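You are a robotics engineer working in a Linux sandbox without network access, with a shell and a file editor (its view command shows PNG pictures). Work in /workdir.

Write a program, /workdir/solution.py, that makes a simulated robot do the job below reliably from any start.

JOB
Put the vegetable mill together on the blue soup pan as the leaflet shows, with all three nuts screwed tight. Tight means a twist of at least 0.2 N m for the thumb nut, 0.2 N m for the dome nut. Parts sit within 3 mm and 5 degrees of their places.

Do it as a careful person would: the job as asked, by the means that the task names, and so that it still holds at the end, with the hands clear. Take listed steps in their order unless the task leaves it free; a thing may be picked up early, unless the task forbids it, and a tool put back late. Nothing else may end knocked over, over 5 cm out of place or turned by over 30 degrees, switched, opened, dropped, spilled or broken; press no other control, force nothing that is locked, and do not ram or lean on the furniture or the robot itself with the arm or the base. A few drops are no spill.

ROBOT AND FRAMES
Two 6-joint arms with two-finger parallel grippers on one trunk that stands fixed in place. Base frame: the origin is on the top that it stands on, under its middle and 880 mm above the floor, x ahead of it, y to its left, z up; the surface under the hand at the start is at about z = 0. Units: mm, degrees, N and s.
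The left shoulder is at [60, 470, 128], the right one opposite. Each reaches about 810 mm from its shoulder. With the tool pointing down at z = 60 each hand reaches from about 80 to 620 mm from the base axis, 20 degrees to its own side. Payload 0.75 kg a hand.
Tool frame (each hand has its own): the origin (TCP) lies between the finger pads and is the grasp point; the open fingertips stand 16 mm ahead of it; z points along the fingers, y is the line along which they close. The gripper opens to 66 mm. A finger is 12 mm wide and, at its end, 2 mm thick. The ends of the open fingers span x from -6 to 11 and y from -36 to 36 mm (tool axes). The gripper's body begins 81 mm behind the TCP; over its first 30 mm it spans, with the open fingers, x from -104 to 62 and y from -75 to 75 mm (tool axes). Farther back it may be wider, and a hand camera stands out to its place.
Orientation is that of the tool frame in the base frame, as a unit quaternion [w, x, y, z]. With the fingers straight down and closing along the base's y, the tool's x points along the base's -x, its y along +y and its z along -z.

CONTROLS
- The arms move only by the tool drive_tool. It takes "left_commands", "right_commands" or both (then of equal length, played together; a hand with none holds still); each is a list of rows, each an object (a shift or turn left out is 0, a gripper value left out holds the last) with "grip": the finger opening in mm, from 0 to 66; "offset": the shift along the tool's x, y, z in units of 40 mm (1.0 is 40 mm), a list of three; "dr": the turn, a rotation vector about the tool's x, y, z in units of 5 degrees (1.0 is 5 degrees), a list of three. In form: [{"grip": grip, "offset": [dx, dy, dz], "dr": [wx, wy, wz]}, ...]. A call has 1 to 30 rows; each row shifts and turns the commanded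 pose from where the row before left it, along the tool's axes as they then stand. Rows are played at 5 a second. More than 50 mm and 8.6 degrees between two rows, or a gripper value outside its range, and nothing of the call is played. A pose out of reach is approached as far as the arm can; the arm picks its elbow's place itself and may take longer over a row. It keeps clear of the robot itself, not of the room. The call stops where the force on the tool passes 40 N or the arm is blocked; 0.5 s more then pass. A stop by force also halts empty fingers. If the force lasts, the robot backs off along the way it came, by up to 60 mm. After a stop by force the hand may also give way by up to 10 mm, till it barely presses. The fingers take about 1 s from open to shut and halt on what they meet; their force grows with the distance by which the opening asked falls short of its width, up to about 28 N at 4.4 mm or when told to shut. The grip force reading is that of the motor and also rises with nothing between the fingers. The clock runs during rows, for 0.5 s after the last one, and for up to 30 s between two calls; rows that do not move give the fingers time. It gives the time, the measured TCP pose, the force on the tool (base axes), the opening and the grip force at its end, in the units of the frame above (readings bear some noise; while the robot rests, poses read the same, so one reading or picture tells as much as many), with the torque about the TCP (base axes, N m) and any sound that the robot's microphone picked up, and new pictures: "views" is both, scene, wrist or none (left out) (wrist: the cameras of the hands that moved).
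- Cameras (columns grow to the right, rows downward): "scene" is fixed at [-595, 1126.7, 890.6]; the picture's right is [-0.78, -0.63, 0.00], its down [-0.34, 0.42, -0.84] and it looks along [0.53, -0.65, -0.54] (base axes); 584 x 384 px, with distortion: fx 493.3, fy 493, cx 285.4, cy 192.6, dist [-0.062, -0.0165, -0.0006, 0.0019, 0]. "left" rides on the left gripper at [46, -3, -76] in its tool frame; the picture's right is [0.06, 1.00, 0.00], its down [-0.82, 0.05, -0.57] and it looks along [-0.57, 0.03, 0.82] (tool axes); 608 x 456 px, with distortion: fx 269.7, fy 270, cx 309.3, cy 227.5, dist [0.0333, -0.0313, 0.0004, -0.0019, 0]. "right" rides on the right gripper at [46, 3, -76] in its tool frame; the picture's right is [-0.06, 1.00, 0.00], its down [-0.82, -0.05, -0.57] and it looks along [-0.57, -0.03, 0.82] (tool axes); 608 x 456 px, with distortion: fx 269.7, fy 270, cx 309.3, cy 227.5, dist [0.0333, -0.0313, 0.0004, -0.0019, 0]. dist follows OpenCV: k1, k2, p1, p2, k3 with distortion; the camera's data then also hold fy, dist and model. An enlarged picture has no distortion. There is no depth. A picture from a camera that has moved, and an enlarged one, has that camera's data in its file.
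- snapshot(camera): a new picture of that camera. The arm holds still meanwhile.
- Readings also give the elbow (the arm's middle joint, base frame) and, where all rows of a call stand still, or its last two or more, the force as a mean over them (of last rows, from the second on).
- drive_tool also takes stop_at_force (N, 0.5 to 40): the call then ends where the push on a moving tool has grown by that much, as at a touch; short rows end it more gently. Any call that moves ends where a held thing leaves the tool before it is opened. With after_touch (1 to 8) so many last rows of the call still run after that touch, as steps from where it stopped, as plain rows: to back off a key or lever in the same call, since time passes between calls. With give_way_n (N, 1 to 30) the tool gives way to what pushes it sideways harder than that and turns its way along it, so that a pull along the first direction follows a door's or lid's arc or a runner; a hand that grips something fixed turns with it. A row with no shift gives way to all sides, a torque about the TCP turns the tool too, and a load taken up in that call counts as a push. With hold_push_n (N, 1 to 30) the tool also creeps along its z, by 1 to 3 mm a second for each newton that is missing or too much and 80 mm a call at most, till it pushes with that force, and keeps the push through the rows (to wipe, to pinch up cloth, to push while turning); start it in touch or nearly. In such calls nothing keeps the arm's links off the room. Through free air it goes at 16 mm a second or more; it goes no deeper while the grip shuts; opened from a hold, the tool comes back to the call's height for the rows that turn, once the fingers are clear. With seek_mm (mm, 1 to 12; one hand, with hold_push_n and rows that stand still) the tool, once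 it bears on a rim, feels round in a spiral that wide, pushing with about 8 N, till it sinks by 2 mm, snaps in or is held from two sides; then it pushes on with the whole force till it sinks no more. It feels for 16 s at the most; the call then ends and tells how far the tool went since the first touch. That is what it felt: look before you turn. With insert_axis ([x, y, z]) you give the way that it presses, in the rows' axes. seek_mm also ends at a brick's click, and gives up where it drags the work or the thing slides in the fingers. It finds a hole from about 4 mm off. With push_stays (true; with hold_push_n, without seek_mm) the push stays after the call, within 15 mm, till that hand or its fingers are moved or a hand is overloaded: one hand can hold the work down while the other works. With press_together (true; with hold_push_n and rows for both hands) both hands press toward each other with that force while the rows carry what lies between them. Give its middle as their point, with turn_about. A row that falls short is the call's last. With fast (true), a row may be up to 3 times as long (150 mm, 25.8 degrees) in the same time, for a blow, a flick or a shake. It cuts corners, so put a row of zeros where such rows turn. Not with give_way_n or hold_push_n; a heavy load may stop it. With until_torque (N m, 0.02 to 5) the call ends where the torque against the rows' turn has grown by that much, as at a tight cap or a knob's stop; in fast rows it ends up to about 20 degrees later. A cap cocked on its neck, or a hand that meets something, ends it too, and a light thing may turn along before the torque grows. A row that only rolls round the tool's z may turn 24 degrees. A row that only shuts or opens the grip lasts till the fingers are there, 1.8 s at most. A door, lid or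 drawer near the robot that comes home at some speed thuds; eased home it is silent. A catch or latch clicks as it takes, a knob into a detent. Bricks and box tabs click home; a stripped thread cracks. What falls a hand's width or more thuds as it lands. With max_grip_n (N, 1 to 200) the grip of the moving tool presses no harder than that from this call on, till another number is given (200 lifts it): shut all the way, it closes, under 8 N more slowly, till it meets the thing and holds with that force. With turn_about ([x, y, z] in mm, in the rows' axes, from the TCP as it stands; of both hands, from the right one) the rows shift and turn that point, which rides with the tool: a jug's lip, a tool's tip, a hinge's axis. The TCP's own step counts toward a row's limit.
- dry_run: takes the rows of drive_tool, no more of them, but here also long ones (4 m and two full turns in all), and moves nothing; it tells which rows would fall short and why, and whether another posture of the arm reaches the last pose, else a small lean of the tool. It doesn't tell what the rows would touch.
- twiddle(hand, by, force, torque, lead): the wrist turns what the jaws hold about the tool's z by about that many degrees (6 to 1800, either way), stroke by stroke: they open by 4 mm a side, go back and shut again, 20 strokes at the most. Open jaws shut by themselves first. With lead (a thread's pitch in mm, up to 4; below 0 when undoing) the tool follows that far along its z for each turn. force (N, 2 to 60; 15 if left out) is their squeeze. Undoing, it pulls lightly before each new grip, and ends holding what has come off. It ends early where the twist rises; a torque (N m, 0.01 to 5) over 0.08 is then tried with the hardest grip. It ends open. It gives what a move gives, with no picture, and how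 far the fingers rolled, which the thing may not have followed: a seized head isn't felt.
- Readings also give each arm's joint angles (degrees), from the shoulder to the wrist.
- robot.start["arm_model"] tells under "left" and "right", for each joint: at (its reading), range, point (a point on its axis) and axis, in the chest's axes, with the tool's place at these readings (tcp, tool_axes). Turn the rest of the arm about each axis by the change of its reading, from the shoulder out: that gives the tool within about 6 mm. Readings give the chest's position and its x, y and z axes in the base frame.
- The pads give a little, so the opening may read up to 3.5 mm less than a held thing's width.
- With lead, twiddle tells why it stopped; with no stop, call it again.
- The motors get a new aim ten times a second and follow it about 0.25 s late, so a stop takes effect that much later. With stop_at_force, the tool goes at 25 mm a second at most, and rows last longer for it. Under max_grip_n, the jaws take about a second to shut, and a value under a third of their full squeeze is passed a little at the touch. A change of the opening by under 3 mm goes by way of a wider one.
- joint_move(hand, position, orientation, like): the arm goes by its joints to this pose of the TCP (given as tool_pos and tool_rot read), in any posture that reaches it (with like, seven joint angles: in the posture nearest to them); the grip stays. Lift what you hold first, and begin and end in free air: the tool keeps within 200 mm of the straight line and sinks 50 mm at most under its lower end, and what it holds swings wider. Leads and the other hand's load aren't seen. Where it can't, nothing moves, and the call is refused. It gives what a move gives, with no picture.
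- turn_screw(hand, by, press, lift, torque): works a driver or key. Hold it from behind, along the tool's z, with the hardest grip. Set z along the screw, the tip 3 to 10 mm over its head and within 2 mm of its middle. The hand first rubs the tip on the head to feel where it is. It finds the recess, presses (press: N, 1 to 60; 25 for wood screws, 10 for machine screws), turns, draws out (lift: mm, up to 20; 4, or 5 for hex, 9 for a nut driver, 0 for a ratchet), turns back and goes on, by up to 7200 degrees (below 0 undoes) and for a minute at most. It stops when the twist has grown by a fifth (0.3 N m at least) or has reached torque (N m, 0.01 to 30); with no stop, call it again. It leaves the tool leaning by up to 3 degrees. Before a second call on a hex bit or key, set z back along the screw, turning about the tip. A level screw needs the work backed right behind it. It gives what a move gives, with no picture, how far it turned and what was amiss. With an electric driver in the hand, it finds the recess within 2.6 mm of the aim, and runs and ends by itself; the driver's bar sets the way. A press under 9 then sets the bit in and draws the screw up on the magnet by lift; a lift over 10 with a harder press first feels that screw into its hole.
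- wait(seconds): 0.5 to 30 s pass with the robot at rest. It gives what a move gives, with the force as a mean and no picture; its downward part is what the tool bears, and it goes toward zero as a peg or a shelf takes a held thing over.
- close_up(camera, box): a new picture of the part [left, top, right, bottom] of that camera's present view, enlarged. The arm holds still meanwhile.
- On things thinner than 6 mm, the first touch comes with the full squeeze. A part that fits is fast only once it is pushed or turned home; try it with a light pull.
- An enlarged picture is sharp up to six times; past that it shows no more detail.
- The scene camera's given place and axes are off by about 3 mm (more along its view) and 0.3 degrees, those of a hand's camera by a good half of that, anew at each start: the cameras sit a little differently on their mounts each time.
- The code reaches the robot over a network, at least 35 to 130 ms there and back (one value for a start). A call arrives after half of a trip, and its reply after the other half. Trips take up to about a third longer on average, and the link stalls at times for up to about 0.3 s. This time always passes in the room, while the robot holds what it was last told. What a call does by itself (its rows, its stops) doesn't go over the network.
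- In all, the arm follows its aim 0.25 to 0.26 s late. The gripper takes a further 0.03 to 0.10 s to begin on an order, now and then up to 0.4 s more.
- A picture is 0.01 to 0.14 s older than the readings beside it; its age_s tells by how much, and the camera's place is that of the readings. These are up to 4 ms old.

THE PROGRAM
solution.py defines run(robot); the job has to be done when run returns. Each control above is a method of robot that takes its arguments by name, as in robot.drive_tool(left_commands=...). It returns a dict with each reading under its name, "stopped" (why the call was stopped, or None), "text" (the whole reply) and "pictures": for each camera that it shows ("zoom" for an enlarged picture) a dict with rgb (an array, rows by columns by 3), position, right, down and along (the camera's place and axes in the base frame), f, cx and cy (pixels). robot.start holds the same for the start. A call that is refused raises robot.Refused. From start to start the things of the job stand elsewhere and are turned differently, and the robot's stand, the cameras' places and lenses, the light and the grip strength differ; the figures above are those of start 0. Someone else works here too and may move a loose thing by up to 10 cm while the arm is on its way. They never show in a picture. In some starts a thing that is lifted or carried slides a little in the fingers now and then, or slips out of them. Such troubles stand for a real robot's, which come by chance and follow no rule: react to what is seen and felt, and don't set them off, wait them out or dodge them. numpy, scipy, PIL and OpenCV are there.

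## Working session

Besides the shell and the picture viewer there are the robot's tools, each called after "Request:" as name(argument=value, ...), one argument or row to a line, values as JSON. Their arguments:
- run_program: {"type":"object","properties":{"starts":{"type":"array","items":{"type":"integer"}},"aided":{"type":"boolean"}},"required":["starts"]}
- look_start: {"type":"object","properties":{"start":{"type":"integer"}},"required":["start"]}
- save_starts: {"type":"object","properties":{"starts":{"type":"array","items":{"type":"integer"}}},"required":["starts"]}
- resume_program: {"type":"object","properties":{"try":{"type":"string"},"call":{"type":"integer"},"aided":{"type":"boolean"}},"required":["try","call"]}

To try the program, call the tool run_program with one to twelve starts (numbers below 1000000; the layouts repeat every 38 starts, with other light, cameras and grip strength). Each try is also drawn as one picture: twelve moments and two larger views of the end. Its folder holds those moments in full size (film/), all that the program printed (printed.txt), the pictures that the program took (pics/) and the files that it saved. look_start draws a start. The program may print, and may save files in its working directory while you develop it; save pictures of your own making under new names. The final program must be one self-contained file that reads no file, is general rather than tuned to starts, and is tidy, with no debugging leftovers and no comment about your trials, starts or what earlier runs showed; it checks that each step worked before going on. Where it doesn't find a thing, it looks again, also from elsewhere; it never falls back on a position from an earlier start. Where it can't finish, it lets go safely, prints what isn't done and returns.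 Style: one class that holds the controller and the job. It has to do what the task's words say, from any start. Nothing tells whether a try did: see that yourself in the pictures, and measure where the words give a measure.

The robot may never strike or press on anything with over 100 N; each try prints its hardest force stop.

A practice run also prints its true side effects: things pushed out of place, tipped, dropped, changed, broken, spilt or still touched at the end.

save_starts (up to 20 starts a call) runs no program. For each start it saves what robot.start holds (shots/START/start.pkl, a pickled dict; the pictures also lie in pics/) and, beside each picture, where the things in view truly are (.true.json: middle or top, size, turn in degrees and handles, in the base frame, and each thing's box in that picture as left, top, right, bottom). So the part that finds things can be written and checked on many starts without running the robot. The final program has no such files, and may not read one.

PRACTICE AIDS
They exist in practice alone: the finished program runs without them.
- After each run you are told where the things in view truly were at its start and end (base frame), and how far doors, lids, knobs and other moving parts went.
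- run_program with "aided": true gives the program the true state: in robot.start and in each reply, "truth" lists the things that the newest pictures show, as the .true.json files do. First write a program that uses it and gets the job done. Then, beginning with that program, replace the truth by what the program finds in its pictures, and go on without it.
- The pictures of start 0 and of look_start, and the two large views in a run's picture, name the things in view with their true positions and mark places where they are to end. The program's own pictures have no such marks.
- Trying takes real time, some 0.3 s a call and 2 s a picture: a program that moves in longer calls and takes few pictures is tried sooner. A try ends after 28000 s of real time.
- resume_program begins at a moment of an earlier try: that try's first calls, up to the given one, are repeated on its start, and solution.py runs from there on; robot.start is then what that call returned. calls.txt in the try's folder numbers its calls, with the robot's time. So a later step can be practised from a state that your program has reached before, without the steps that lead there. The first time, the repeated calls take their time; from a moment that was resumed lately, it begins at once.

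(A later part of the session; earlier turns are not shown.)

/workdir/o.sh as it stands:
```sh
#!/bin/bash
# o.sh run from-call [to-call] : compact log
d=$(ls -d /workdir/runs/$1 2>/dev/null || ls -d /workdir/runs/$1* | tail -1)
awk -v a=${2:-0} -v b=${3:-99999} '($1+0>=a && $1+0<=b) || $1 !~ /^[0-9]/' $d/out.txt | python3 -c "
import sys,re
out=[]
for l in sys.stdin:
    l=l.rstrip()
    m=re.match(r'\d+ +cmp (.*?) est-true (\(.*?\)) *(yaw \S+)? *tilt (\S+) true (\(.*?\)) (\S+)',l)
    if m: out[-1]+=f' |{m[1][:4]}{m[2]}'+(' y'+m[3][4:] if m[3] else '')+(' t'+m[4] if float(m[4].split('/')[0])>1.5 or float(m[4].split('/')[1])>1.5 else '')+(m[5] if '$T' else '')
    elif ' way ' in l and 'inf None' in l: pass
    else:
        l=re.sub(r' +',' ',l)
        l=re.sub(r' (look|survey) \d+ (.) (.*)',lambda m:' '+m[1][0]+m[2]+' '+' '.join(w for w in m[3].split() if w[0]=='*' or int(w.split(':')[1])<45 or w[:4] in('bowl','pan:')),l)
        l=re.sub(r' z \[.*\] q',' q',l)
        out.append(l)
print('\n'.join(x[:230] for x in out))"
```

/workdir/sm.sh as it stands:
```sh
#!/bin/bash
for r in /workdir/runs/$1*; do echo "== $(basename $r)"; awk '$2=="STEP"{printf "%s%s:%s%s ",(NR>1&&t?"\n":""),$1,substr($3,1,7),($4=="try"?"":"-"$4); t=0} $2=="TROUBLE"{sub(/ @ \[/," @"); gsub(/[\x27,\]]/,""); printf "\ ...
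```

Request:
run_program(
  starts=[41,42,46,47,51,54,61,64,68,71,75,95],
  aided=true,
)

```text
start 41: the program ran to its end; ended at 611 s after 500 calls; force stops 3, the hardest at 46 N; side effects: none; picture: runs/047_start41/film.png
truly, at the start (base frame, mm): enamel soup pan middle [360.0, 220.0, 43.0], turned -90.0 degrees; mill bowl middle [372.0, 504.0, 47.0], turned -174.0 degrees; sieve disc middle [148.0, 136.0, 9.0], turned 9.0 degrees; mill paddle middle [432.0, 20.0, 62.0], turned 90.0 degrees; mill spring middle [475.0, -138.0, 29.0], turned 90.0 degrees; cross bar middle [360.0, -83.0, 25.0], turned 0.0 degrees; mill crank middle [267.0, -138.0, 34.0], turned -180.0 degrees; thumb nut middle [148.0, 21.0, 8.0], turned -7.0 degrees; thumb nut middle [345.0, 4.0, 17.0], turned 176.0 degrees; dome nut middle [96.0, -57.0, 10.0], turned -109.0 degrees; mill parts board middle [360.0, -38.0, 13.0], turned -90.0 degrees; switch middle [552.0, -232.0, 22.0], turned to -7.0 degrees (shut -7.0, open 7.0); vegetable mill leaflet middle [350.0, -391.0, 133.0], turned -92.0 degrees; lid middle [669.0, -220.0, 120.0], turned to -0.0 degrees (shut 0.0, open 88.0); reamer middle [670.0, 40.0, 171.0], turned to 0.0 degrees (shut 0.0, open 90.0); citrus press middle [641.0, 40.0, 108.0], turned -90.0 degrees
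truly, at the end (base frame, mm): enamel soup pan middle [360.0, 220.0, 43.0], turned -90.0 degrees; mill bowl middle [404.0, 218.0, 120.0], turned 89.0 degrees; sieve disc middle [362.0, 219.0, 85.0], turned 69.0 degrees; mill paddle middle [363.0, 218.0, 131.0], turned -91.0 degrees; mill spring middle [363.0, 219.0, 126.0], turned -14.0 degrees; cross bar middle [90.0, 104.0, 4.0], turned 0.0 degrees; mill crank middle [267.0, -138.0, 34.0], turned -180.0 degrees; thumb nut middle [148.0, 21.0, 8.0], turned -7.0 degrees; thumb nut middle [345.0, 4.0, 17.0], turned 176.0 degrees; dome nut middle [96.0, -57.0, 10.0], turned -109.0 degrees; third upper bench drawer from the left middle [163.0, 33.0, -126.0], slid to 0.0 (shut 0.0, open 405.0); vegetable mill leaflet middle [350.0, -391.0, 133.0], turned -92.0 degrees; third lower bench drawer from the left middle [162.0, 33.0, -261.0], slid to -0.0 (shut 0.0, open 405.0); mill parts board middle [360.0, -38.0, 13.0], turned -90.0 degrees; second upper bench drawer from the left middle [162.0, 467.0, -126.0], slid to 0.0 (shut 0.0, open 405.0)
truly, parts that move: switch turns from -7 (shut) to 7 (open) degrees: -7 at the start, -7 to -7 on the way, -7 at the end; lid turns from 0 (shut) to 88 (open) degrees: -0 at the start, -0 to -0 on the way, -0 at the end; reamer turns from 0 (shut) to 90 (open) degrees: 0 at the start, 0 to 0 on the way, 0 at the end; switch turns from -7 (shut) to 7 (open) degrees: -7 at the start, -7 to -7 on the way, -7 at the end; switch turns from -7 (shut) to 7 (open) degrees: -7 at the start, -7 to -7 on the way, -7 at the end; arm turns from 80 (shut) to 0 (open) degrees: 79.9 at the start, 79.9 to 79.9 on the way, 79.9 at the end; third upper bench drawer from the left slides from 0 (shut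) to 405 (open) mm: 0 at the start, 0 to 0 on the way, 0 at the end; second upper bench drawer from the left slides from 0 (shut) to 405 (open) mm: 0 at the start, 0 to 0 on the way, 0 at the end
Setback: the bowl does not go home.
Setback: the bowl does not go home.
Setback: the bowl does not go home.
Setback: the paddle has moved.
Setback: stopped in row 1 (left hand): the force on the tool passed its limit at 46 N (the readings are from after the stop); the commanded pose is now the measured one.
Setback: stopped in row 1 (left hand): the force on the tool passed its limit at 42 N (the readings are from after the stop); the commanded pose is now the measured one.

start 42: the program ran to its end; ended at 1153 s after 880 calls; force stops 0; side effects: none; picture: runs/047_start42/film.png
truly, at the start (base frame, mm): enamel soup pan middle [360.0, 270.0, 43.0], turned -90.0 degrees; mill bowl middle [319.0, 554.0, 47.0], turned -102.0 degrees; sieve disc middle [288.0, 70.0, 18.0], turned 90.0 degrees; mill paddle middle [432.0, 70.0, 62.0], turned 90.0 degrees; mill spring middle [475.0, -88.0, 29.0], turned 90.0 degrees; cross bar middle [360.0, -33.0, 25.0], turned 0.0 degrees; mill crank middle [135.0, -12.0, 25.0], turned 98.0 degrees; thumb nut middle [291.0, -93.0, 17.0], turned -126.0 degrees; thumb nut middle [243.0, -100.0, 17.0], turned 79.0 degrees; dome nut middle [336.0, -88.0, 19.0], turned 90.0 degrees; mill parts board middle [360.0, 12.0, 13.0], turned -90.0 degrees; switch middle [552.0, -182.0, 22.0], turned to -7.0 degrees (shut -7.0, open 7.0); switch middle [614.0, 292.0, 20.0], turned to -7.0 degrees (shut -7.0, open 7.0); vegetable mill leaflet middle [367.0, -354.0, 133.0], turned -91.0 degrees; raclette pan middle [644.0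, 364.0, 47.0], turned -90.0 degrees; reamer middle [670.0, 90.0, 171.0], turned to 0.0 degrees (shut 0.0, open 90.0)
truly, at the end (base frame, mm): enamel soup pan middle [359.0, 269.0, 43.0], turned -90.0 degrees; mill bowl middle [315.0, 269.0, 120.0], turned -90.0 degrees; sieve disc middle [359.0, 270.0, 85.0], turned 107.0 degrees; mill paddle middle [359.0, 269.0, 131.0], turned -90.0 degrees; mill spring middle [359.0, 268.0, 126.0], turned -95.0 degrees; cross bar middle [359.0, 269.0, 151.0], turned -90.0 degrees; mill crank middle [361.0, 235.0, 182.0], turned -87.0 degrees; thumb nut middle [359.0, 161.0, 163.0], turned -117.0 degrees; thumb nut middle [359.0, 377.0, 163.0], turned 92.0 degrees; dome nut middle [359.0, 268.0, 180.0], turned -166.0 degrees; vegetable mill leaflet middle [367.0, -354.0, 133.0], turned -91.0 degrees
truly, parts that move: switch turns from -7 (shut) to 7 (open) degrees: -7 at the start, -7 to -7 on the way, -7 at the end; switch turns from -7 (shut) to 7 (open) degrees: -7 at the start, -7 to -7 on the way, -7 at the end; reamer turns from 0 (shut) to 90 (open) degrees: 0 at the start, 0 to 0 on the way, 0 at the end; lid turns from 0 (shut) to 88 (open) degrees: -0 at the start, -0 to -0 on the way, -0 at the end; switch turns from -7 (shut) to 7 (open) degrees: -7 at the start, -7 to -7 on the way, -7 at the end; arm turns from 80 (shut) to 0 (open) degrees: 79.9 at the start, 79.9 to 79.9 on the way, 79.9 at the end; fourth upper bench drawer from the left slides from 0 (shut) to 405 (open) mm: 0 at the start, 0 to 0 on the way, 0 at the end; lever turns from 0 (shut) to 85 (open) degrees: 0.1 at the start, 0.1 to 0.1 on the way, 0.1 at the end

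start 46: the program ran to its end; ended at 1310 s after 992 calls; force stops 0; side effects: none; picture: runs/047_start46/film.png
truly, at the start (base frame, mm): enamel soup pan middle [360.0, 270.0, 43.0], turned -90.0 degrees; mill bowl middle [390.0, 558.0, 47.0], turned 175.0 degrees; sieve disc middle [288.0, 70.0, 18.0], turned 90.0 degrees; mill paddle middle [432.0, 70.0, 62.0], turned 90.0 degrees; mill spring middle [475.0, -88.0, 29.0], turned 90.0 degrees; cross bar middle [360.0, -33.0, 25.0], turned 0.0 degrees; mill crank middle [106.0, -74.0, 25.0], turned -70.0 degrees; thumb nut middle [428.0, -88.0, 17.0], turned 90.0 degrees; thumb nut middle [380.0, -88.0, 17.0], turned 90.0 degrees; dome nut middle [236.0, 229.0, 10.0], turned 1.0 degrees; mill parts board middle [360.0, 12.0, 13.0], turned -90.0 degrees; switch middle [552.0, -182.0, 22.0], turned to -7.0 degrees (shut -7.0, open 7.0); vegetable mill leaflet middle [367.0, -362.0, 133.0], turned -98.0 degrees; lid middle [669.0, -170.0, 120.0], turned to -0.0 degrees (shut 0.0, open 88.0); reamer middle [670.0, 90.0, 171.0], turned to 0.0 degrees (shut 0.0, open 90.0); egg cooker middle [664.0, -170.0, 37.0], turned -90.0 degrees
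truly, at the end (base frame, mm): enamel soup pan middle [357.0, 272.0, 43.0], turned -90.0 degrees; mill bowl middle [401.0, 271.0, 120.0], turned 90.0 degrees; sieve disc middle [357.0, 272.0, 85.0], turned 126.0 degrees; mill paddle middle [357.0, 272.0, 131.0], turned 87.0 degrees; mill spring middle [356.0, 273.0, 126.0], turned 66.0 degrees; cross bar middle [357.0, 272.0, 151.0], turned -90.0 degrees; mill crank middle [355.0, 306.0, 182.0], turned 94.0 degrees; thumb nut middle [357.0, 379.0, 163.0], turned 91.0 degrees; vegetable mill leaflet middle [367.0, -362.0, 133.0], turned -98.0 degrees
truly, parts that move: switch turns from -7 (shut) to 7 (open) degrees: -7 at the start, -7 to -7 on the way, -7 at the end; lid turns from 0 (shut) to 88 (open) degrees: -0 at the start, -0 to -0 on the way, -0 at the end; reamer turns from 0 (shut) to 90 (open) degrees: 0 at the start, 0 to 0 on the way, 0 at the end; arm turns from 80 (shut) to 0 (open) degrees: 79.9 at the start, 79.9 to 79.9 on the way, 79.9 at the end; sandwich press switch turns from -7 (shut) to 7 (open) degrees: -7 at the start, -7 to -7 on the way, -7 at the end; lever turns from 0 (shut) to 85 (open) degrees: 0.1 at the start, 0.1 to 0.1 on the way, 0.1 at the end; second upper bench drawer from the left slides from 0 (shut) to 405 (open) mm: 0 at the start, 0 to 0 on the way, 0 at the end; third upper bench drawer from the left slides from 0 (shut) to 405 (open) mm: 0 at the start, 0 to 0 on the way, 0 at the end
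Setback: the dome does not go down.

start 47: the program ran to its end; ended at 1267 s after 1015 calls; force stops 4, the hardest at 48 N; side effects: none; picture: runs/047_start47/film.png
truly, at the start (base frame, mm): enamel soup pan middle [349.0, 148.0, 43.0], turned 176.0 degrees; mill bowl middle [327.0, 452.0, 47.0], turned -160.0 degrees; sieve disc middle [288.0, -80.0, 18.0], turned 90.0 degrees; mill paddle middle [432.0, -80.0, 62.0], turned 90.0 degrees; mill spring middle [475.0, -238.0, 29.0], turned 90.0 degrees; cross bar middle [360.0, -183.0, 25.0], turned 0.0 degrees; mill crank middle [267.0, -238.0, 34.0], turned -180.0 degrees; thumb nut middle [436.0, -247.0, 17.0], turned -103.0 degrees; thumb nut middle [108.0, -106.0, 8.0], turned -100.0 degrees; dome nut middle [126.0, -234.0, 10.0], turned -165.0 degrees; mill parts board middle [360.0, -138.0, 13.0], turned -90.0 degrees; reamer middle [670.0, -60.0, 171.0], turned to 0.0 degrees (shut 0.0, open 90.0); switch middle [614.0, 142.0, 20.0], turned to -7.0 degrees (shut -7.0, open 7.0); citrus press middle [641.0, -60.0, 108.0], turned -90.0 degrees; vegetable mill leaflet middle [332.0, -494.0, 133.0], turned -90.0 degrees; raclette pan middle [644.0, 214.0, 47.0], turned -90.0 degrees
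truly, at the end (base frame, mm): enamel soup pan middle [348.0, 149.0, 43.0], turned 178.0 degrees; mill bowl middle [349.0, 193.0, 120.0], turned 178.0 degrees; sieve disc middle [348.0, 149.0, 85.0], turned 113.0 degrees; mill paddle middle [347.0, 148.0, 131.0], turned 178.0 degrees; mill spring middle [346.0, 149.0, 126.0], turned -176.0 degrees; cross bar middle [347.0, 148.0, 151.0], turned -2.0 degrees; mill crank middle [313.0, 148.0, 182.0], turned 180.0 degrees; thumb nut middle [455.0, 146.0, 163.0], turned 154.0 degrees; thumb nut middle [240.0, 152.0, 163.0], turned -27.0 degrees; dome nut middle [346.0, 148.0, 180.0], turned 96.0 degrees; vegetable mill leaflet middle [332.0, -494.0, 133.0], turned -90.0 degrees; lever middle [412.0, 720.0, 189.0], turned to 0.1 degrees (shut 0.0, open 85.0)
truly, parts that move: reamer turns from 0 (shut) to 90 (open) degrees: 0 at the start, 0 to 0 on the way, 0 at the end; switch turns from -7 (shut) to 7 (open) degrees: -7 at the start, -7 to -7 on the way, -7 at the end; switch turns from -7 (shut) to 7 (open) degrees: -7 at the start, -7 to -7 on the way, -7 at the end; switch turns from -7 (shut) to 7 (open) degrees: -7 at the start, -7 to -7 on the way, -7 at the end; arm turns from 80 (shut) to 0 (open) degrees: 79.9 at the start, 79.9 to 79.9 on the way, 79.9 at the end; lever turns from 0 (shut) to 85 (open) degrees: 0.1 at the start, 0.1 to 0.1 on the way, 0.1 at the end; lid turns from 0 (shut) to 88 (open) degrees: -0 at the start, -0 to -0 on the way, -0 at the end; second upper bench drawer from the left slides from 0 (shut) to 405 (open) mm: 0 at the start, 0 to 0 on the way, 0 at the end
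Setback: stopped in row 1 (left hand): the force on the tool passed its limit at 42 N (the readings are from after the stop); the commanded pose is now the measured one.
Setback: stopped in row 1 (left hand): the force on the tool passed its limit at 40 N (the readings are from after the stop); the commanded pose is now the measured one.
Setback: stopped in row 1 (left hand): the force on the tool passed its limit at 44 N (the readings are from after the stop); the commanded pose is now the measured one.
Setback: stopped in row 1 (left hand): the force on the tool passed its limit at 48 N (the readings are from after the stop); the commanded pose is now the measured one.
Setback: the bar does not go home.
Setback: the nut 1 has moved.

start 51: the program ran to its end; ended at 1472 s after 1033 calls; force stops 0; side effects: none; picture: runs/047_start51/film.png
truly, at the start (base frame, mm): enamel soup pan middle [353.0, 294.0, 43.0], turned -87.0 degrees; mill bowl middle [342.0, 602.0, 47.0], turned -163.0 degrees; sieve disc middle [288.0, 70.0, 18.0], turned 90.0 degrees; mill paddle middle [432.0, 70.0, 62.0], turned 90.0 degrees; mill spring middle [475.0, -88.0, 29.0], turned 90.0 degrees; cross bar middle [360.0, -33.0, 25.0], turned 0.0 degrees; mill crank middle [159.0, 85.0, 25.0], turned 89.0 degrees; thumb nut middle [428.0, -88.0, 17.0], turned 90.0 degrees; thumb nut middle [101.0, 7.0, 8.0], turned -98.0 degrees; dome nut middle [207.0, 250.0, 10.0], turned -36.0 degrees; mill parts board middle [360.0, 12.0, 13.0], turned -90.0 degrees; switch middle [552.0, -182.0, 22.0], turned to -7.0 degrees (shut -7.0, open 7.0); third upper bench drawer from the left middle [163.0, 83.0, -126.0], slid to 0.0 (shut 0.0, open 405.0); vegetable mill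 leaflet middle [316.0, -371.0, 133.0], turned -110.0 degrees; reamer middle [670.0, 90.0, 171.0], turned to 0.0 degrees (shut 0.0, open 90.0); switch middle [614.0, 292.0, 20.0], turned to -7.0 degrees (shut -7.0, open 7.0)
truly, at the end (base frame, mm): enamel soup pan middle [353.0, 296.0, 43.0], turned -87.0 degrees; mill bowl middle [396.0, 299.0, 120.0], turned 94.0 degrees; sieve disc middle [353.0, 296.0, 85.0], turned 129.0 degrees; mill paddle middle [353.0, 295.0, 131.0], turned -85.0 degrees; mill spring middle [354.0, 294.0, 126.0], turned -126.0 degrees; cross bar middle [353.0, 295.0, 151.0], turned -86.0 degrees; mill crank middle [356.0, 262.0, 183.0], turned -86.0 degrees; thumb nut middle [359.0, 188.0, 163.0], turned 114.0 degrees; thumb nut middle [345.0, 404.0, 163.0], turned -96.0 degrees; dome nut middle [353.0, 295.0, 179.0], turned -1.0 degrees; vegetable mill leaflet middle [316.0, -371.0, 133.0], turned -110.0 degrees
truly, parts that move: switch turns from -7 (shut) to 7 (open) degrees: -7 at the start, -7 to -7 on the way, -7 at the end; third upper bench drawer from the left slides from 0 (shut) to 405 (open) mm: 0 at the start, 0 to 0 on the way, 0 at the end; reamer turns from 0 (shut) to 90 (open) degrees: 0 at the start, 0 to 0 on the way, 0 at the end; switch turns from -7 (shut) to 7 (open) degrees: -7 at the start, -7 to -7 on the way, -7 at the end; switch turns from -7 (shut) to 7 (open) degrees: -7 at the start, -7 to -7 on the way, -7 at the end; fourth upper bench drawer from the left slides from 0 (shut) to 405 (open) mm: 0 at the start, 0 to 0 on the way, 0 at the end; lid turns from 0 (shut) to 88 (open) degrees: -0 at the start, -0 to -0 on the way, -0 at the end; lid turns from 0 (shut) to 100 (open) degrees: -0 at the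 start, -0 to -0 on the way, -0 at the end
Setback: the nut 1 does not go down.
Setback: the crank has moved.
Setback: the crank does not turn.

start 54: the program ran to its end; ended at 1109 s after 837 calls; force stops 0; side effects: none; picture: runs/047_start54/film.png
truly, at the start (base frame, mm): enamel soup pan middle [209.0, 238.0, 43.0], turned -155.0 degrees; mill bowl middle [354.0, 539.0, 47.0], turned -78.0 degrees; sieve disc middle [288.0, 20.0, 18.0], turned 90.0 degrees; mill paddle middle [432.0, 20.0, 62.0], turned 90.0 degrees; mill spring middle [475.0, -138.0, 29.0], turned 90.0 degrees; cross bar middle [360.0, -83.0, 25.0], turned 0.0 degrees; mill crank middle [127.0, -96.0, 25.0], turned 169.0 degrees; thumb nut middle [428.0, -138.0, 17.0], turned 90.0 degrees; thumb nut middle [253.0, -149.0, 17.0], turned 162.0 degrees; dome nut middle [125.0, 27.0, 10.0], turned -116.0 degrees; mill parts board middle [360.0, -38.0, 13.0], turned -90.0 degrees; vegetable mill leaflet middle [323.0, -402.0, 133.0], turned -87.0 degrees; switch middle [552.0, -232.0, 22.0], turned to -7.0 degrees (shut -7.0, open 7.0); lid middle [669.0, -220.0, 120.0], turned to -0.0 degrees (shut 0.0, open 88.0); switch middle [614.0, 242.0, 20.0], turned to -7.0 degrees (shut -7.0, open 7.0); reamer middle [670.0, 40.0, 171.0], turned to 0.0 degrees (shut 0.0, open 90.0)
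truly, at the end (base frame, mm): enamel soup pan middle [210.0, 239.0, 43.0], turned -156.0 degrees; mill bowl middle [192.0, 278.0, 120.0], turned -155.0 degrees; sieve disc middle [209.0, 239.0, 85.0], turned 105.0 degrees; mill paddle middle [209.0, 239.0, 131.0], turned -155.0 degrees; cross bar middle [209.0, 239.0, 151.0], turned -155.0 degrees; mill crank middle [179.0, 223.0, 182.0], turned -154.0 degrees; thumb nut middle [308.0, 284.0, 163.0], turned 73.0 degrees; thumb nut middle [112.0, 193.0, 163.0], turned 101.0 degrees; dome nut middle [208.0, 238.0, 180.0], turned 62.0 degrees; vegetable mill leaflet middle [323.0, -402.0, 133.0], turned -87.0 degrees; fourth upper bench drawer from the left middle [163.0, -401.0, -126.0], slid to 0.0 (shut 0.0, open 405.0)
truly, parts that move: switch turns from -7 (shut) to 7 (open) degrees: -7 at the start, -7 to -7 on the way, -7 at the end; lid turns from 0 (shut) to 88 (open) degrees: -0 at the start, -0 to -0 on the way, -0 at the end; switch turns from -7 (shut) to 7 (open) degrees: -7 at the start, -7 to -7 on the way, -7 at the end; reamer turns from 0 (shut) to 90 (open) degrees: 0 at the start, 0 to 0 on the way, 0 at the end; switch turns from -7 (shut) to 7 (open) degrees: -7 at the start, -7 to -7 on the way, -7 at the end; arm turns from 80 (shut) to 0 (open) degrees: 79.9 at the start, 79.9 to 79.9 on the way, 79.9 at the end; lever turns from 0 (shut) to 85 (open) degrees: 0.1 at the start, 0.1 to 0.1 on the way, 0.1 at the end; second upper bench drawer from the left slides from 0 (shut) to 405 (open) mm: 0 at the start, 0 to 0 on the way, 0 at the end

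start 61: the program ran to its end; ended at 885 s after 679 calls; force stops 0; side effects: mill crank is still touched; picture: runs/047_start61/film.png
truly, at the start (base frame, mm): enamel soup pan middle [360.0, 170.0, 43.0], turned -90.0 degrees; mill bowl middle [356.0, 465.0, 47.0], turned 176.0 degrees; sieve disc middle [181.0, 75.0, 14.0], turned -105.0 degrees; mill paddle middle [432.0, -30.0, 62.0], turned 90.0 degrees; mill spring middle [475.0, -188.0, 29.0], turned 90.0 degrees; cross bar middle [360.0, -133.0, 25.0], turned 0.0 degrees; mill crank middle [72.0, -184.0, 25.0], turned -26.0 degrees; thumb nut middle [428.0, -188.0, 17.0], turned 90.0 degrees; thumb nut middle [380.0, -188.0, 17.0], turned 90.0 degrees; dome nut middle [204.0, -249.0, 10.0], turned -96.0 degrees; mill parts board middle [360.0, -88.0, 13.0], turned -90.0 degrees; switch middle [552.0, -282.0, 22.0], turned to -7.0 degrees (shut -7.0, open 7.0); vegetable mill leaflet middle [346.0, -457.0, 133.0], turned -89.0 degrees; reamer middle [670.0, -10.0, 171.0], turned to 0.0 degrees (shut 0.0, open 90.0); switch middle [614.0, 192.0, 20.0], turned to -7.0 degrees (shut -7.0, open 7.0); lid middle [669.0, -270.0, 120.0], turned to -0.0 degrees (shut 0.0, open 88.0)
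truly, at the end (base frame, mm): enamel soup pan middle [360.0, 171.0, 43.0], turned -90.0 degrees; mill bowl middle [402.0, 172.0, 120.0], turned 90.0 degrees; sieve disc middle [358.0, 172.0, 85.0], turned -68.0 degrees; mill paddle middle [358.0, 172.0, 131.0], turned -100.0 degrees; mill spring middle [357.0, 173.0, 126.0], turned -120.0 degrees; cross bar middle [358.0, 172.0, 151.0], turned 90.0 degrees; mill crank middle [315.0, 162.0, 228.0], turned -177.0 degrees; thumb nut middle [358.0, 280.0, 163.0], turned 20.0 degrees; thumb nut middle [359.0, 64.0, 163.0], turned -174.0 degrees; dome nut middle [204.0, -249.0, 10.0], turned -96.0 degrees; vegetable mill leaflet middle [346.0, -457.0, 133.0], turned -89.0 degrees; mill parts board middle [360.0, -88.0, 13.0], turned -90.0 degrees; switch middle [614.0, 192.0, 20.0], turned to -7.0 degrees (shut -7.0, open 7.0); raclette pan middle [644.0, 264.0, 47.0], turned -90.0 degrees; citrus press middle [641.0, -10.0, 108.0], turned -90.0 degrees; raclette grill middle [690.0, 320.0, 59.0], turned -90.0 degrees
truly, parts that move: switch turns from -7 (shut) to 7 (open) degrees: -7 at the start, -7 to -7 on the way, -7 at the end; reamer turns from 0 (shut) to 90 (open) degrees: 0 at the start, 0 to 0 on the way, 0 at the end; switch turns from -7 (shut) to 7 (open) degrees: -7 at the start, -7 to -7 on the way, -7 at the end; lid turns from 0 (shut) to 88 (open) degrees: -0 at the start, -0 to -0 on the way, -0 at the end; switch turns from -7 (shut) to 7 (open) degrees: -7 at the start, -7 to -7 on the way, -7 at the end; arm turns from 80 (shut) to 0 (open) degrees: 79.9 at the start, 79.9 to 79.9 on the way, 79.9 at the end; second upper bench drawer from the left slides from 0 (shut) to 405 (open) mm: 0 at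 the start, 0 to 0 on the way, 0 at the end; fourth upper bench drawer from the left slides from 0 (shut) to 405 (open) mm: 0 at the start, 0 to 0 on the way, 0 at the end
Setback: the crank is not where it was.
Setback: the crank is not where it was.
Setback: the crank is not where it was.
Setback: the crank is not where it was.
Setback: the crank is not where it was.
Setback: the crank is not where it was.

start 64: the program ran to its end; ended at 1500 s after 1152 calls; force stops 0; side effects: none; picture: runs/047_start64/film.png
truly, at the start (base frame, mm): enamel soup pan middle [310.0, 170.0, 43.0], turned -90.0 degrees; mill bowl middle [322.0, 459.0, 47.0], turned -178.0 degrees; sieve disc middle [238.0, -30.0, 18.0], turned 90.0 degrees; mill paddle middle [382.0, -30.0, 62.0], turned 90.0 degrees; mill spring middle [425.0, -188.0, 29.0], turned 90.0 degrees; cross bar middle [310.0, -133.0, 25.0], turned 0.0 degrees; mill crank middle [224.0, -171.0, 34.0], turned -1.0 degrees; thumb nut middle [308.0, -195.0, 17.0], turned 63.0 degrees; thumb nut middle [82.0, -111.0, 8.0], turned 39.0 degrees; dome nut middle [186.0, 116.0, 10.0], turned -156.0 degrees; mill parts board middle [310.0, -88.0, 13.0], turned -90.0 degrees; reamer middle [620.0, -10.0, 171.0], turned to 0.0 degrees (shut 0.0, open 90.0); switch middle [564.0, 192.0, 20.0], turned to -7.0 degrees (shut -7.0, open 7.0); vegetable mill leaflet middle [314.0, -458.0, 133.0], turned -97.0 degrees; switch middle [502.0, -282.0, 22.0], turned to -7.0 degrees (shut -7.0, open 7.0); citrus press middle [591.0, -10.0, 108.0], turned -90.0 degrees
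truly, at the end (base frame, mm): enamel soup pan middle [307.0, 176.0, 43.0], turned -91.0 degrees; mill bowl middle [350.0, 175.0, 120.0], turned 89.0 degrees; sieve disc middle [307.0, 176.0, 85.0], turned 112.0 degrees; mill paddle middle [306.0, 176.0, 131.0], turned 86.0 degrees; mill spring middle [306.0, 176.0, 126.0], turned 9.0 degrees; cross bar middle [306.0, 175.0, 151.0], turned 89.0 degrees; mill crank middle [305.0, 210.0, 183.0], turned 91.0 degrees; thumb nut middle [304.0, 67.0, 163.0], turned -145.0 degrees; thumb nut middle [308.0, 283.0, 163.0], turned 138.0 degrees; dome nut middle [306.0, 177.0, 180.0], turned -26.0 degrees; vegetable mill leaflet middle [314.0, -458.0, 133.0], turned -97.0 degrees; lever middle [362.0, 770.0, 189.0], turned to 0.1 degrees (shut 0.0, open 85.0)
truly, parts that move: reamer turns from 0 (shut) to 90 (open) degrees: 0 at the start, 0 to 0 on the way, 0 at the end; switch turns from -7 (shut) to 7 (open) degrees: -7 at the start, -7 to -7 on the way, -7 at the end; switch turns from -7 (shut) to 7 (open) degrees: -7 at the start, -7 to -7 on the way, -7 at the end; switch turns from -7 (shut) to 7 (open) degrees: -7 at the start, -7 to -7 on the way, -7 at the end; lid turns from 0 (shut) to 88 (open) degrees: -0 at the start, -0 to -0 on the way, -0 at the end; arm turns from 80 (shut) to 0 (open) degrees: 79.9 at the start, 79.9 to 79.9 on the way, 79.9 at the end; lever turns from 0 (shut) to 85 (open) degrees: 0.1 at the start, 0.1 to 0.1 on the way, 0.1 at the end; sandwich press switch turns from -7 (shut) to 7 (open) degrees: -7 at the start, -7 to -7 on the way, -7 at the end
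Setback: the nut 2 does not go down.
Setback: the dome does not go down.
Setback: the dome does not go down.

start 68: the program ran to its end; ended at 412 s after 350 calls; force stops 7, the hardest at 55 N; side effects: none; picture: runs/047_start68/film.png
truly, at the start (base frame, mm): enamel soup pan middle [310.0, 170.0, 43.0], turned -90.0 degrees; mill bowl middle [318.0, 447.0, 47.0], turned -178.0 degrees; sieve disc middle [181.0, -37.0, 18.0], turned -101.0 degrees; mill paddle middle [382.0, -30.0, 62.0], turned 90.0 degrees; mill spring middle [425.0, -188.0, 29.0], turned 90.0 degrees; cross bar middle [310.0, -133.0, 25.0], turned 0.0 degrees; mill crank middle [217.0, -188.0, 34.0], turned -180.0 degrees; thumb nut middle [378.0, -188.0, 17.0], turned 90.0 degrees; thumb nut middle [330.0, -188.0, 17.0], turned 90.0 degrees; dome nut middle [286.0, -188.0, 19.0], turned 90.0 degrees; vegetable mill leaflet middle [312.0, -454.0, 133.0], turned -89.0 degrees; mill parts board middle [310.0, -88.0, 13.0], turned -90.0 degrees; reamer middle [620.0, -10.0, 171.0], turned to 0.0 degrees (shut 0.0, open 90.0); lid middle [619.0, -270.0, 120.0], turned to -0.0 degrees (shut 0.0, open 88.0); switch middle [564.0, 192.0, 20.0], turned to -7.0 degrees (shut -7.0, open 7.0); citrus press middle [591.0, -10.0, 108.0], turned -90.0 degrees
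truly, at the end (base frame, mm): enamel soup pan middle [310.0, 170.0, 43.0], turned -90.0 degrees; mill bowl middle [353.0, 171.0, 120.0], turned 91.0 degrees; sieve disc middle [310.0, 170.0, 85.0], turned -68.0 degrees; mill paddle middle [309.0, 170.0, 131.0], turned -104.0 degrees; mill spring middle [309.0, 170.0, 126.0], turned 68.0 degrees; cross bar middle [114.0, 60.0, 4.0], turned 90.0 degrees; mill crank middle [217.0, -188.0, 34.0], turned -180.0 degrees; thumb nut middle [378.0, -188.0, 17.0], turned 90.0 degrees; thumb nut middle [330.0, -188.0, 17.0], turned 90.0 degrees; dome nut middle [286.0, -188.0, 19.0], turned 90.0 degrees; mill parts board middle [310.0, -88.0, 13.0], turned -90.0 degrees; vegetable mill leaflet middle [312.0, -454.0, 133.0], turned -89.0 degrees
truly, parts that move: reamer turns from 0 (shut) to 90 (open) degrees: 0 at the start, 0 to 0 on the way, 0 at the end; lid turns from 0 (shut) to 88 (open) degrees: -0 at the start, -0 to -0 on the way, -0 at the end; switch turns from -7 (shut) to 7 (open) degrees: -7 at the start, -7 to -7 on the way, -7 at the end; arm turns from 80 (shut) to 0 (open) degrees: 79.9 at the start, 79.9 to 79.9 on the way, 79.9 at the end; lever turns from 0 (shut) to 85 (open) degrees: 0.1 at the start, 0.1 to 0.1 on the way, 0.1 at the end; sandwich press plate turns from 0 (shut) to 100 (open) degrees: -0 at the start, -0 to -0 on the way, -0 at the end; sandwich press switch turns from -7 (shut) to 7 (open) degrees: -7 at the start, -7 to -7 on the way, -7 at the end; switch turns from -7 (shut) to 7 (open) degrees: -7 at the start, -7 to -7 on the way, -7 at the end
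Setback: stopped in row 1 (left hand): the force on the tool passed its limit at 55 N (the readings are from after the stop); the commanded pose is now the measured one.
Setback: stopped in row 1 (left hand): the force on the tool passed its limit at 47 N (the readings are from after the stop); the commanded pose is now the measured one.
Setback: stopped in row 1 (left hand): the force on the tool passed its limit at 40 N (the readings are from after the stop); the commanded pose is now the measured one.
Setback: stopped in row 1 (left hand): the force on the tool passed its limit at 48 N (the readings are from after the stop); the commanded pose is now the measured one.
Setback: stopped in row 1 (left hand): the force on the tool passed its limit at 48 N (the readings are from after the stop); the commanded pose is now the measured one.
Setback: stopped in row 1 (left hand): the force on the tool passed its limit at 42 N (the readings are from after the stop); the commanded pose is now the measured one.

start 71: the program ran to its end; ended at 1125 s after 863 calls; force stops 0; side effects: none; picture: runs/047_start71/film.png
truly, at the start (base frame, mm): enamel soup pan middle [361.0, 322.0, 43.0], turned -92.0 degrees; mill bowl middle [253.0, 638.0, 47.0], turned 90.0 degrees; sieve disc middle [288.0, 120.0, 18.0], turned 90.0 degrees; mill paddle middle [432.0, 120.0, 62.0], turned 90.0 degrees; mill spring middle [475.0, -38.0, 29.0], turned 90.0 degrees; cross bar middle [360.0, 17.0, 25.0], turned 0.0 degrees; mill crank middle [267.0, -38.0, 34.0], turned -180.0 degrees; thumb nut middle [344.0, -27.0, 17.0], turned -111.0 degrees; thumb nut middle [155.0, -38.0, 8.0], turned 8.0 degrees; dome nut middle [221.0, 279.0, 10.0], turned -71.0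 degrees; mill parts board middle [360.0, 62.0, 13.0], turned -90.0 degrees; vegetable mill leaflet middle [369.0, -308.0, 133.0], turned -92.0 degrees; switch middle [552.0, -132.0, 22.0], turned to -7.0 degrees (shut -7.0, open 7.0); reamer middle [670.0, 140.0, 171.0], turned to 0.0 degrees (shut 0.0, open 90.0); switch middle [614.0, 342.0, 20.0], turned to -7.0 degrees (shut -7.0, open 7.0); lid middle [669.0, -120.0, 120.0], turned to -0.0 degrees (shut 0.0, open 88.0)
truly, at the end (base frame, mm): enamel soup pan middle [360.0, 323.0, 43.0], turned -93.0 degrees; mill bowl middle [403.0, 323.0, 120.0], turned 88.0 degrees; sieve disc middle [359.0, 324.0, 85.0], turned 102.0 degrees; mill paddle middle [359.0, 325.0, 131.0], turned 83.0 degrees; mill spring middle [358.0, 324.0, 126.0], turned -39.0 degrees; cross bar middle [360.0, 325.0, 151.0], turned 88.0 degrees; mill crank middle [360.0, 359.0, 182.0], turned 87.0 degrees; thumb nut middle [363.0, 433.0, 163.0], turned 173.0 degrees; thumb nut middle [355.0, 217.0, 163.0], turned -32.0 degrees; dome nut middle [359.0, 326.0, 180.0], turned -176.0 degrees; vegetable mill leaflet middle [369.0, -308.0, 133.0], turned -92.0 degrees
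truly, parts that move: switch turns from -7 (shut) to 7 (open) degrees: -7 at the start, -7 to -7 on the way, -7 at the end; reamer turns from 0 (shut) to 90 (open) degrees: 0 at the start, 0 to 0 on the way, 0 at the end; switch turns from -7 (shut) to 7 (open) degrees: -7 at the start, -7 to -7 on the way, -7 at the end; lid turns from 0 (shut) to 88 (open) degrees: -0 at the start, -0 to -0 on the way, -0 at the end; switch turns from -7 (shut) to 7 (open) degrees: -7 at the start, -7 to -7 on the way, -7 at the end; third upper bench drawer from the left slides from 0 (shut) to 405 (open) mm: 0 at the start, 0 to 0 on the way, 0 at the end; arm turns from 80 (shut) to 0 (open) degrees: 79.9 at the start, 79.9 to 79.9 on the way, 79.9 at the end; fourth upper bench drawer from the left slides from 0 (shut) to 405 (open) mm: 0 at the start, 0 to 0 on the way, 0 at the end
Setback: the crank does not go home.

start 75: the program ran to its end; ended at 1022 s after 729 calls; force stops 0; side effects: none; picture: runs/047_start75/film.png
truly, at the start (base frame, mm): enamel soup pan middle [360.0, 120.0, 43.0], turned -90.0 degrees; mill bowl middle [334.0, 413.0, 47.0], turned -177.0 degrees; sieve disc middle [288.0, -80.0, 18.0], turned 90.0 degrees; mill paddle middle [432.0, -80.0, 62.0], turned 90.0 degrees; mill spring middle [475.0, -238.0, 29.0], turned 90.0 degrees; cross bar middle [360.0, -183.0, 25.0], turned 0.0 degrees; mill crank middle [267.0, -238.0, 34.0], turned -180.0 degrees; thumb nut middle [141.0, -238.0, 8.0], turned -13.0 degrees; thumb nut middle [423.0, -243.0, 17.0], turned -76.0 degrees; dome nut middle [77.0, -81.0, 10.0], turned -70.0 degrees; mill parts board middle [360.0, -138.0, 13.0], turned -90.0 degrees; vegetable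 mill leaflet middle [359.0, -511.0, 133.0], turned -89.0 degrees; reamer middle [670.0, -60.0, 171.0], turned to 0.0 degrees (shut 0.0, open 90.0); switch middle [552.0, -332.0, 22.0], turned to -7.0 degrees (shut -7.0, open 7.0); switch middle [614.0, 142.0, 20.0], turned to -7.0 degrees (shut -7.0, open 7.0); third upper bench drawer from the left middle [163.0, -67.0, -126.0], slid to 0.0 (shut 0.0, open 405.0)
truly, at the end (base frame, mm): enamel soup pan middle [346.0, 145.0, 43.0], turned -88.0 degrees; mill bowl middle [389.0, 148.0, 120.0], turned 92.0 degrees; sieve disc middle [344.0, 147.0, 85.0], turned 92.0 degrees; mill paddle middle [343.0, 147.0, 131.0], turned 121.0 degrees; mill spring middle [343.0, 147.0, 126.0], turned -149.0 degrees; cross bar middle [344.0, 147.0, 151.0], turned -88.0 degrees; mill crank middle [267.0, -238.0, 34.0], turned -180.0 degrees; thumb nut middle [336.0, 75.0, 163.0], turned -10.0 degrees; thumb nut middle [423.0, -243.0, 17.0], turned -76.0 degrees; dome nut middle [77.0, -81.0, 10.0], turned -70.0 degrees; mill parts board middle [360.0, -138.0, 13.0], turned -90.0 degrees; reamer middle [670.0, -60.0, 171.0], turned to 0.0 degrees (shut 0.0, open 90.0); citrus press middle [641.0, -60.0, 108.0], turned -90.0 degrees; switch middle [552.0, -332.0, 22.0], turned to -7.0 degrees (shut -7.0, open 7.0); lid middle [669.0, -320.0, 120.0], turned to -0.0 degrees (shut 0.0, open 88.0); arm middle [732.0, -60.0, 367.0], turned to 79.9 degrees (shut 80.0, open 0.0)
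truly, parts that move: reamer turns from 0 (shut) to 90 (open) degrees: 0 at the start, 0 to 0 on the way, 0 at the end; switch turns from -7 (shut) to 7 (open) degrees: -7 at the start, -7 to -7 on the way, -7 at the end; switch turns from -7 (shut) to 7 (open) degrees: -7 at the start, -7 to -7 on the way, -7 at the end; third upper bench drawer from the left slides from 0 (shut) to 405 (open) mm: 0 at the start, 0 to 0 on the way, 0 at the end; lid turns from 0 (shut) to 88 (open) degrees: -0 at the start, -0 to -0 on the way, -0 at the end; lever turns from 0 (shut) to 85 (open) degrees: 0.1 at the start, 0.1 to 0.1 on the way, 0.1 at the end; switch turns from -7 (shut) to 7 (open) degrees: -7 at the start, -7 to -7 on the way, -7 at the end; sandwich press switch turns from -7 (shut) to 7 (open) degrees: -7 at the start, -7 to -7 on the way, -7 at the end
Setback: the nut 1 has left its thread.
Setback: the nut 1 is not where it was.
Setback: the nut 1 is not where it was.
Setback: the nut 1 was not found.
Setback: the nut 1 was not found.
Setback: the nut 1 was not found.

start 95: the program ran to its end; ended at 1154 s after 871 calls; force stops 0; side effects: none; picture: runs/047_start95/film.png
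truly, at the start (base frame, mm): enamel soup pan middle [333.0, 379.0, 43.0], turned -87.0 degrees; mill bowl middle [174.0, 682.0, 47.0], turned -97.0 degrees; sieve disc middle [238.0, 170.0, 18.0], turned 90.0 degrees; mill paddle middle [365.0, 146.0, 58.0], turned 180.0 degrees; mill spring middle [425.0, 12.0, 29.0], turned 90.0 degrees; cross bar middle [310.0, 67.0, 25.0], turned 0.0 degrees; mill crank middle [115.0, 42.0, 25.0], turned 176.0 degrees; thumb nut middle [378.0, 12.0, 17.0], turned 90.0 degrees; thumb nut middle [330.0, 12.0, 17.0], turned 90.0 degrees; dome nut middle [244.0, 17.0, 19.0], turned 102.0 degrees; vegetable mill leaflet middle [306.0, -251.0, 133.0], turned -88.0 degrees; switch middle [564.0, 392.0, 20.0], turned to -7.0 degrees (shut -7.0, open 7.0); raclette pan middle [594.0, 464.0, 47.0], turned -90.0 degrees; raclette pan middle [594.0, 576.0, 47.0], turned -90.0 degrees; raclette grill middle [640.0, 520.0, 59.0], turned -90.0 degrees; lid middle [617.0, -370.0, 94.0], turned to -0.0 degrees (shut 0.0, open 100.0)
truly, at the end (base frame, mm): enamel soup pan middle [326.0, 336.0, 43.0], turned -89.0 degrees; mill bowl middle [282.0, 335.0, 120.0], turned -88.0 degrees; sieve disc middle [326.0, 337.0, 85.0], turned 172.0 degrees; mill paddle middle [327.0, 337.0, 131.0], turned -87.0 degrees; mill spring middle [326.0, 337.0, 126.0], turned 130.0 degrees; cross bar middle [327.0, 337.0, 151.0], turned -88.0 degrees; mill crank middle [330.0, 303.0, 182.0], turned -85.0 degrees; thumb nut middle [330.0, 228.0, 163.0], turned -70.0 degrees; thumb nut middle [322.0, 444.0, 163.0], turned 25.0 degrees; dome nut middle [327.0, 335.0, 180.0], turned 109.0 degrees; vegetable mill leaflet middle [306.0, -251.0, 133.0], turned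 -88.0 degrees
truly, parts that move: switch turns from -7 (shut) to 7 (open) degrees: -7 at the start, -7 to -7 on the way, -7 at the end; lid turns from 0 (shut) to 100 (open) degrees: -0 at the start, -0 to -0 on the way, -0 at the end; reamer turns from 0 (shut) to 90 (open) degrees: 0 at the start, 0 to 0 on the way, 0 at the end; lid turns from 0 (shut) to 88 (open) degrees: -0 at the start, -0 to -0 on the way, -0 at the end; lid turns from 0 (shut) to 100 (open) degrees: -0 at the start, -0 to -0 on the way, -0 at the end; switch turns from -7 (shut) to 7 (open) degrees: -7 at the start, -7 to -7 on the way, -7 at the end; switch turns from -7 (shut) to 7 (open) degrees: -7 at the start, -7 to -7 on the way, -7 at the end; switch turns from -7 (shut) to 7 (open) degrees: -7 at the start, -7 to -7 on the way, -7 at the end
```

```bash
cd /workdir; head -3 mem.txt; tail -2 mem.txt; ./sm.sh 047 | cut -c1-200 | sed 's/stopped in row/stop/; s/the force on the tool passed its limit at//; s/(the readings are from after the stop); the commanded pose is now the measured one//'
```

```text
== 047_start41
0:get_bea 79:fit_bow 
   104 TROUBLE the bowl does not go home @fit_bowl install place
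105:fit_bow 
   122 TROUBLE the bowl does not go home @fit_bowl install place
123:fit_bow 
   140 TROUBLE the bowl does not go home @fit_bowl install place
141:fit_bow 198:install-disc 273:install-paddle 
   283 TROUBLE the paddle has moved @install pick pick reach
285:install-paddle 326:install-spring 426:install-bar 
   466 TROUBLE stop 1 (left hand):  46 N  @in
469:install-bar 
   481 TROUBLE stop 1 (left hand):  42 N  @in
484:install-bar 
   500 TROUBLE stop 1 (left hand):  41 N  @in
500 END clock 610 cpu 88 
== 047_start42
0:get_bea 38:fit_bow 72:install-disc 108:install-paddle 145:install-spring 233:install-bar 318:fasten-nut 428:fasten-nut 547:fit_cra 591:fasten-dome 792:align_c 832:centre_ 878:leave 
880 END clock 1153 cpu 88 
== 047_start46
0:get_bea 38:fit_bow 71:install-disc 101:install-paddle 139:install-spring 230:install-bar 271:fasten-nut 379:fasten-nut 505:fit_cra 552:fasten-dome 
   727 TROUBLE the dome does not go down @fasten screw
732:fasten-dome 861:align_c 915:centre_ 990:leave 
992 END clock 1310 cpu 108 
== 047_start47
0:get_bea 33:fit_bow 70:install-disc 100:install-paddle 138:install-spring 229:install-bar 
   279 TROUBLE stop 1 (left hand):  42 N  @in
282:install-bar 
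   297 TROUBLE stop 1 (left hand):  40 N  @in
300:install-bar 
   317 TROUBLE stop 1 (left hand):  44 N  @in
320:install-bar 
   331 TROUBLE stop 1 (left hand):  48 N  @in
334:install-bar 
   373 TROUBLE the bar does not go home @install place
374:install-bar 403:fasten-nut 
   409 TROUBLE the nut 1 has moved @fasten install pick pick reach
411:fasten-nut 515:fasten-nut 660:fit_cra 713:fasten-dome 927:align_c 964:centre_ 1013:leave 
1015 END clock 1267 cpu 101 
== 047_start51
0:get_bea 46:fit_bow 80:install-disc 112:install-paddle 144:install-spring 233:install-bar 283:fasten-nut 
   364 TROUBLE the nut 1 does not go down @fasten screw
366:fasten-nut 442:fasten-nut 551:fit_cra 597:fasten-dome 
   633 TROUBLE the crank has moved @fasten hold_crank reach
633:fasten-dome 
   846 TROUBLE the crank does not turn @fasten hold_crank spin
846:fasten-dome 930:align_c 986:centre_ 1031:leave 
1033 END clock 1472 cpu 145 
== 047_start54
0:get_bea 32:fit_bow 64:install-disc 97:install-paddle 133:install-spring 221:install-bar 293:fasten-nut 431:fasten-nut 536:fit_cra 585:fasten-dome 756:align_c 794:centre_ 835:leave 
837 END clock 1108 cpu 95 
== 047_start61
0:get_bea 49:fit_bow 83:install-disc 118:install-paddle 156:install-spring 247:install-bar 340:fasten-nut 464:fasten-nut 598:fit_cra 
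   666 TROUBLE the crank is not where it was @fit_crank install place expect
667:fit_cra 
   669 TROUBLE the crank is not where it was @fit_crank install place expect
669:fit_cra 
   671 TROUBLE the crank is not where it was @fit_crank install place expect
671:fit_cra 
   673 TROUBLE the crank is not where it was @fit_crank install place expect
673:fit_cra 
   675 TROUBLE the crank is not where it was @fit_crank install place expect
675:fit_cra 
   677 TROUBLE the crank is not where it was @fit_crank install place expect
677:fit_cra 
   679 TROUBLE the crank is not where it was @fit_crank install place expect
679 END clock 885 cpu 83 
== 047_start64
0:get_bea 42:fit_bow 81:install-disc 118:install-paddle 157:install-spring 244:install-bar 364:fasten-nut 494:fasten-nut 
   576 TROUBLE the nut 2 does not go down @fasten screw
578:fasten-nut 668:fit_cra 749:fasten-dome 
   836 TROUBLE the dome does not go down @fasten screw
840:fasten-dome 
   984 TROUBLE the dome does not go down @fasten screw
989:fasten-dome 1083:align_c 1138:centre_ 1150:leave 
1152 END clock 1500 cpu 121 
== 047_start68
0:get_bea 30:fit_bow 64:install-disc 100:install-paddle 135:install-spring 223:install-bar 
   264 TROUBLE stop 1 (left hand):  55 N  @in
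267:install-bar 
   278 TROUBLE stop 1 (left hand):  47 N  @in
281:install-bar 
   294 TROUBLE stop 1 (left hand):  40 N  @in
297:install-bar 
   306 TROUBLE stop 1 (left hand):  48 N  @in
309:install-bar 
   322 TROUBLE stop 1 (left hand):  48 N  @in
325:install-bar 
   337 TROUBLE stop 1 (left hand):  42 N  @in
340:install-bar 
   350 TROUBLE stop 1 (left hand):  47 N  @in
350 END clock 412 cpu 55 
== 047_start71
0:get_bea 41:fit_bow 76:install-disc 112:install-paddle 146:install-spring 209:install-bar 252:fasten-nut 364:fasten-nut 479:fit_cra 
   520 TROUBLE the crank does not go home @fit_crank install place
521:fit_cra 544:fasten-dome 777:align_c 813:centre_ 861:leave 
863 END clock 1125 cpu 86 
== 047_start75
0:get_bea 28:fit_bow 82:install-disc 116:install-paddle 154:install-spring 243:install-bar 327:fasten-nut 
   386 TROUBLE the nut 1 has left its thread @fasten screw
388:fasten-nut 
   392 TROUBLE the nut 1 is not where it was @fasten install pick pick reach expect
392:fasten-nut 
   479 TROUBLE the nut 1 is not where it was @fasten install place expect
479:fasten-nut 
   538 TROUBLE the nut 1 was not found @fasten install need
538:fasten-nut 
   599 TROUBLE the nut 1 was not found @fasten install need
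599:fasten-nut 
   664 TROUBLE the nut 1 was not found @fasten install need
664:fasten-nut 
   729 TROUBLE the nut 1 was not found @fasten install need
729 END clock 1022 cpu 146 
== 047_start95
0:get_bea 50:fit_bow 106:install-disc 138:install-paddle 172:install-spring 226:install-bar 266:fasten-nut 378:fasten-nut 478:fit_cra 523:fasten-dome 729:align_c 825:centre_ 869:leave 
871 END clock 1154 cpu 91 head: cannot open 'mem.txt' for reading: No such file or directory
tail: cannot open 'mem.txt' for reading: No such file or directory
```

```bash
cd /workdir && ./o.sh 047_start68 245 282 | cut -c1-220 | grep -v "^ " | sed 's/(the readings are.*//' ; grep -E "way bar" runs/047_start{68,47,41,42,54,61,64,75}/out.txt | grep -v inf | awk '{k=$1; sub(/:.*/,"",k); c[k]++; l[k]=$0} END{for(k in l) print l[k]}' | cut -c10-120
```

```text
246 SINK (-0.1 0.1 8.5 0.1 0.1 -0.0) 12.6/0 11.3/2 8.5/3 8.5/13
247 lr *bar:77 |bar(5.8 0.9 -0.2) y-0
251 lr *bar:84 |bar(5.6 1.0 -1.0) y-0 t2.0/0
251 way bar 2.7 left (4 -0 15) lean 30 (318 172 147)
252 route r (180 -400 326) q (32 -38 104 -0 115 32) 0.0s
253 route l (122 90 57) q (-78 0 130 -21 22 31) 0.2s
255 ll *bar:79 |bar(5.9 1.6 -0.4) y0 t2.7/0
257 ll *bar:79 |bar(5.9 1.4 -0.0) y0 t2.4/0
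259 ll *bar:77 |bar(5.8 1.6 0.4) y0 t2.1/0
264 TEXT left joints allow a turn about the tool's z of: [130.0, -220.0] | stops so far: 1, the hardest at 55 N | stopped in row 1 (left hand): the force on the tool passed its limit at 55 N 
264 TROUBLE stopped in row 1 (left hand): the force on the tool passed its limit at 55 N 
267 STEP install bar try 1 clock 332 cpu 51
267 way bar 1.7 left (2 -0 14) lean 15 (317 171 147)
268 route l (122 77 63) q (-80 7 116 -7 43 16) 0.0s
270 ll *bar:81 |bar(5.9 1.5 0.3) y0 t2.1/0
272 ll *bar:79 |bar(5.8 1.5 0.4) y0 t2.0/0
274 ll *bar:81 |bar(5.8 1.5 0.5) y0 t1.9/0
278 TEXT left joints allow a turn about the tool's z of: [160.0, -190.0] | stops so far: 2, the hardest at 55 N | stopped in row 1 (left hand): the force on the tool passed its limit at 47 N 
278 TROUBLE stopped in row 1 (left hand): the force on the tool passed its limit at 47 N 
281 STEP install bar try 2 clock 343 cpu 52
281 way bar 1.2 left (-2 0 14) lean 15 (317 172 147)
282 route l (122 46 63) q (-83 29 81 0 85 9) 0.0s
start47/out.txt:977   way bar 0.1 left (50 0 13) lean 0 (353 144 147)
start64/out.txt:1004   way bar 0.6 left (50 0 13) lean 0 (313 171 147)
start54/out.txt:806   way bar 0.2 left (-50 0 13) lean 0 (214 244 147)
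start61/out.txt:284   way bar 0.8 left (-2 0 14) lean 15 (362 184 147)
start68/out.txt:340   way bar 2.0 left (2 -0 14) lean 15 (317 172 147)
start75/out.txt:275   way bar 1.8 left (-4 0 15) lean 30 (346 152 147)
start42/out.txt:844   way bar 0.1 left (-50 0 13) lean 0 (359 268 147)
start41/out.txt:484   way bar 1.0 left (0 0 12) lean 0 (361 218 156)
```

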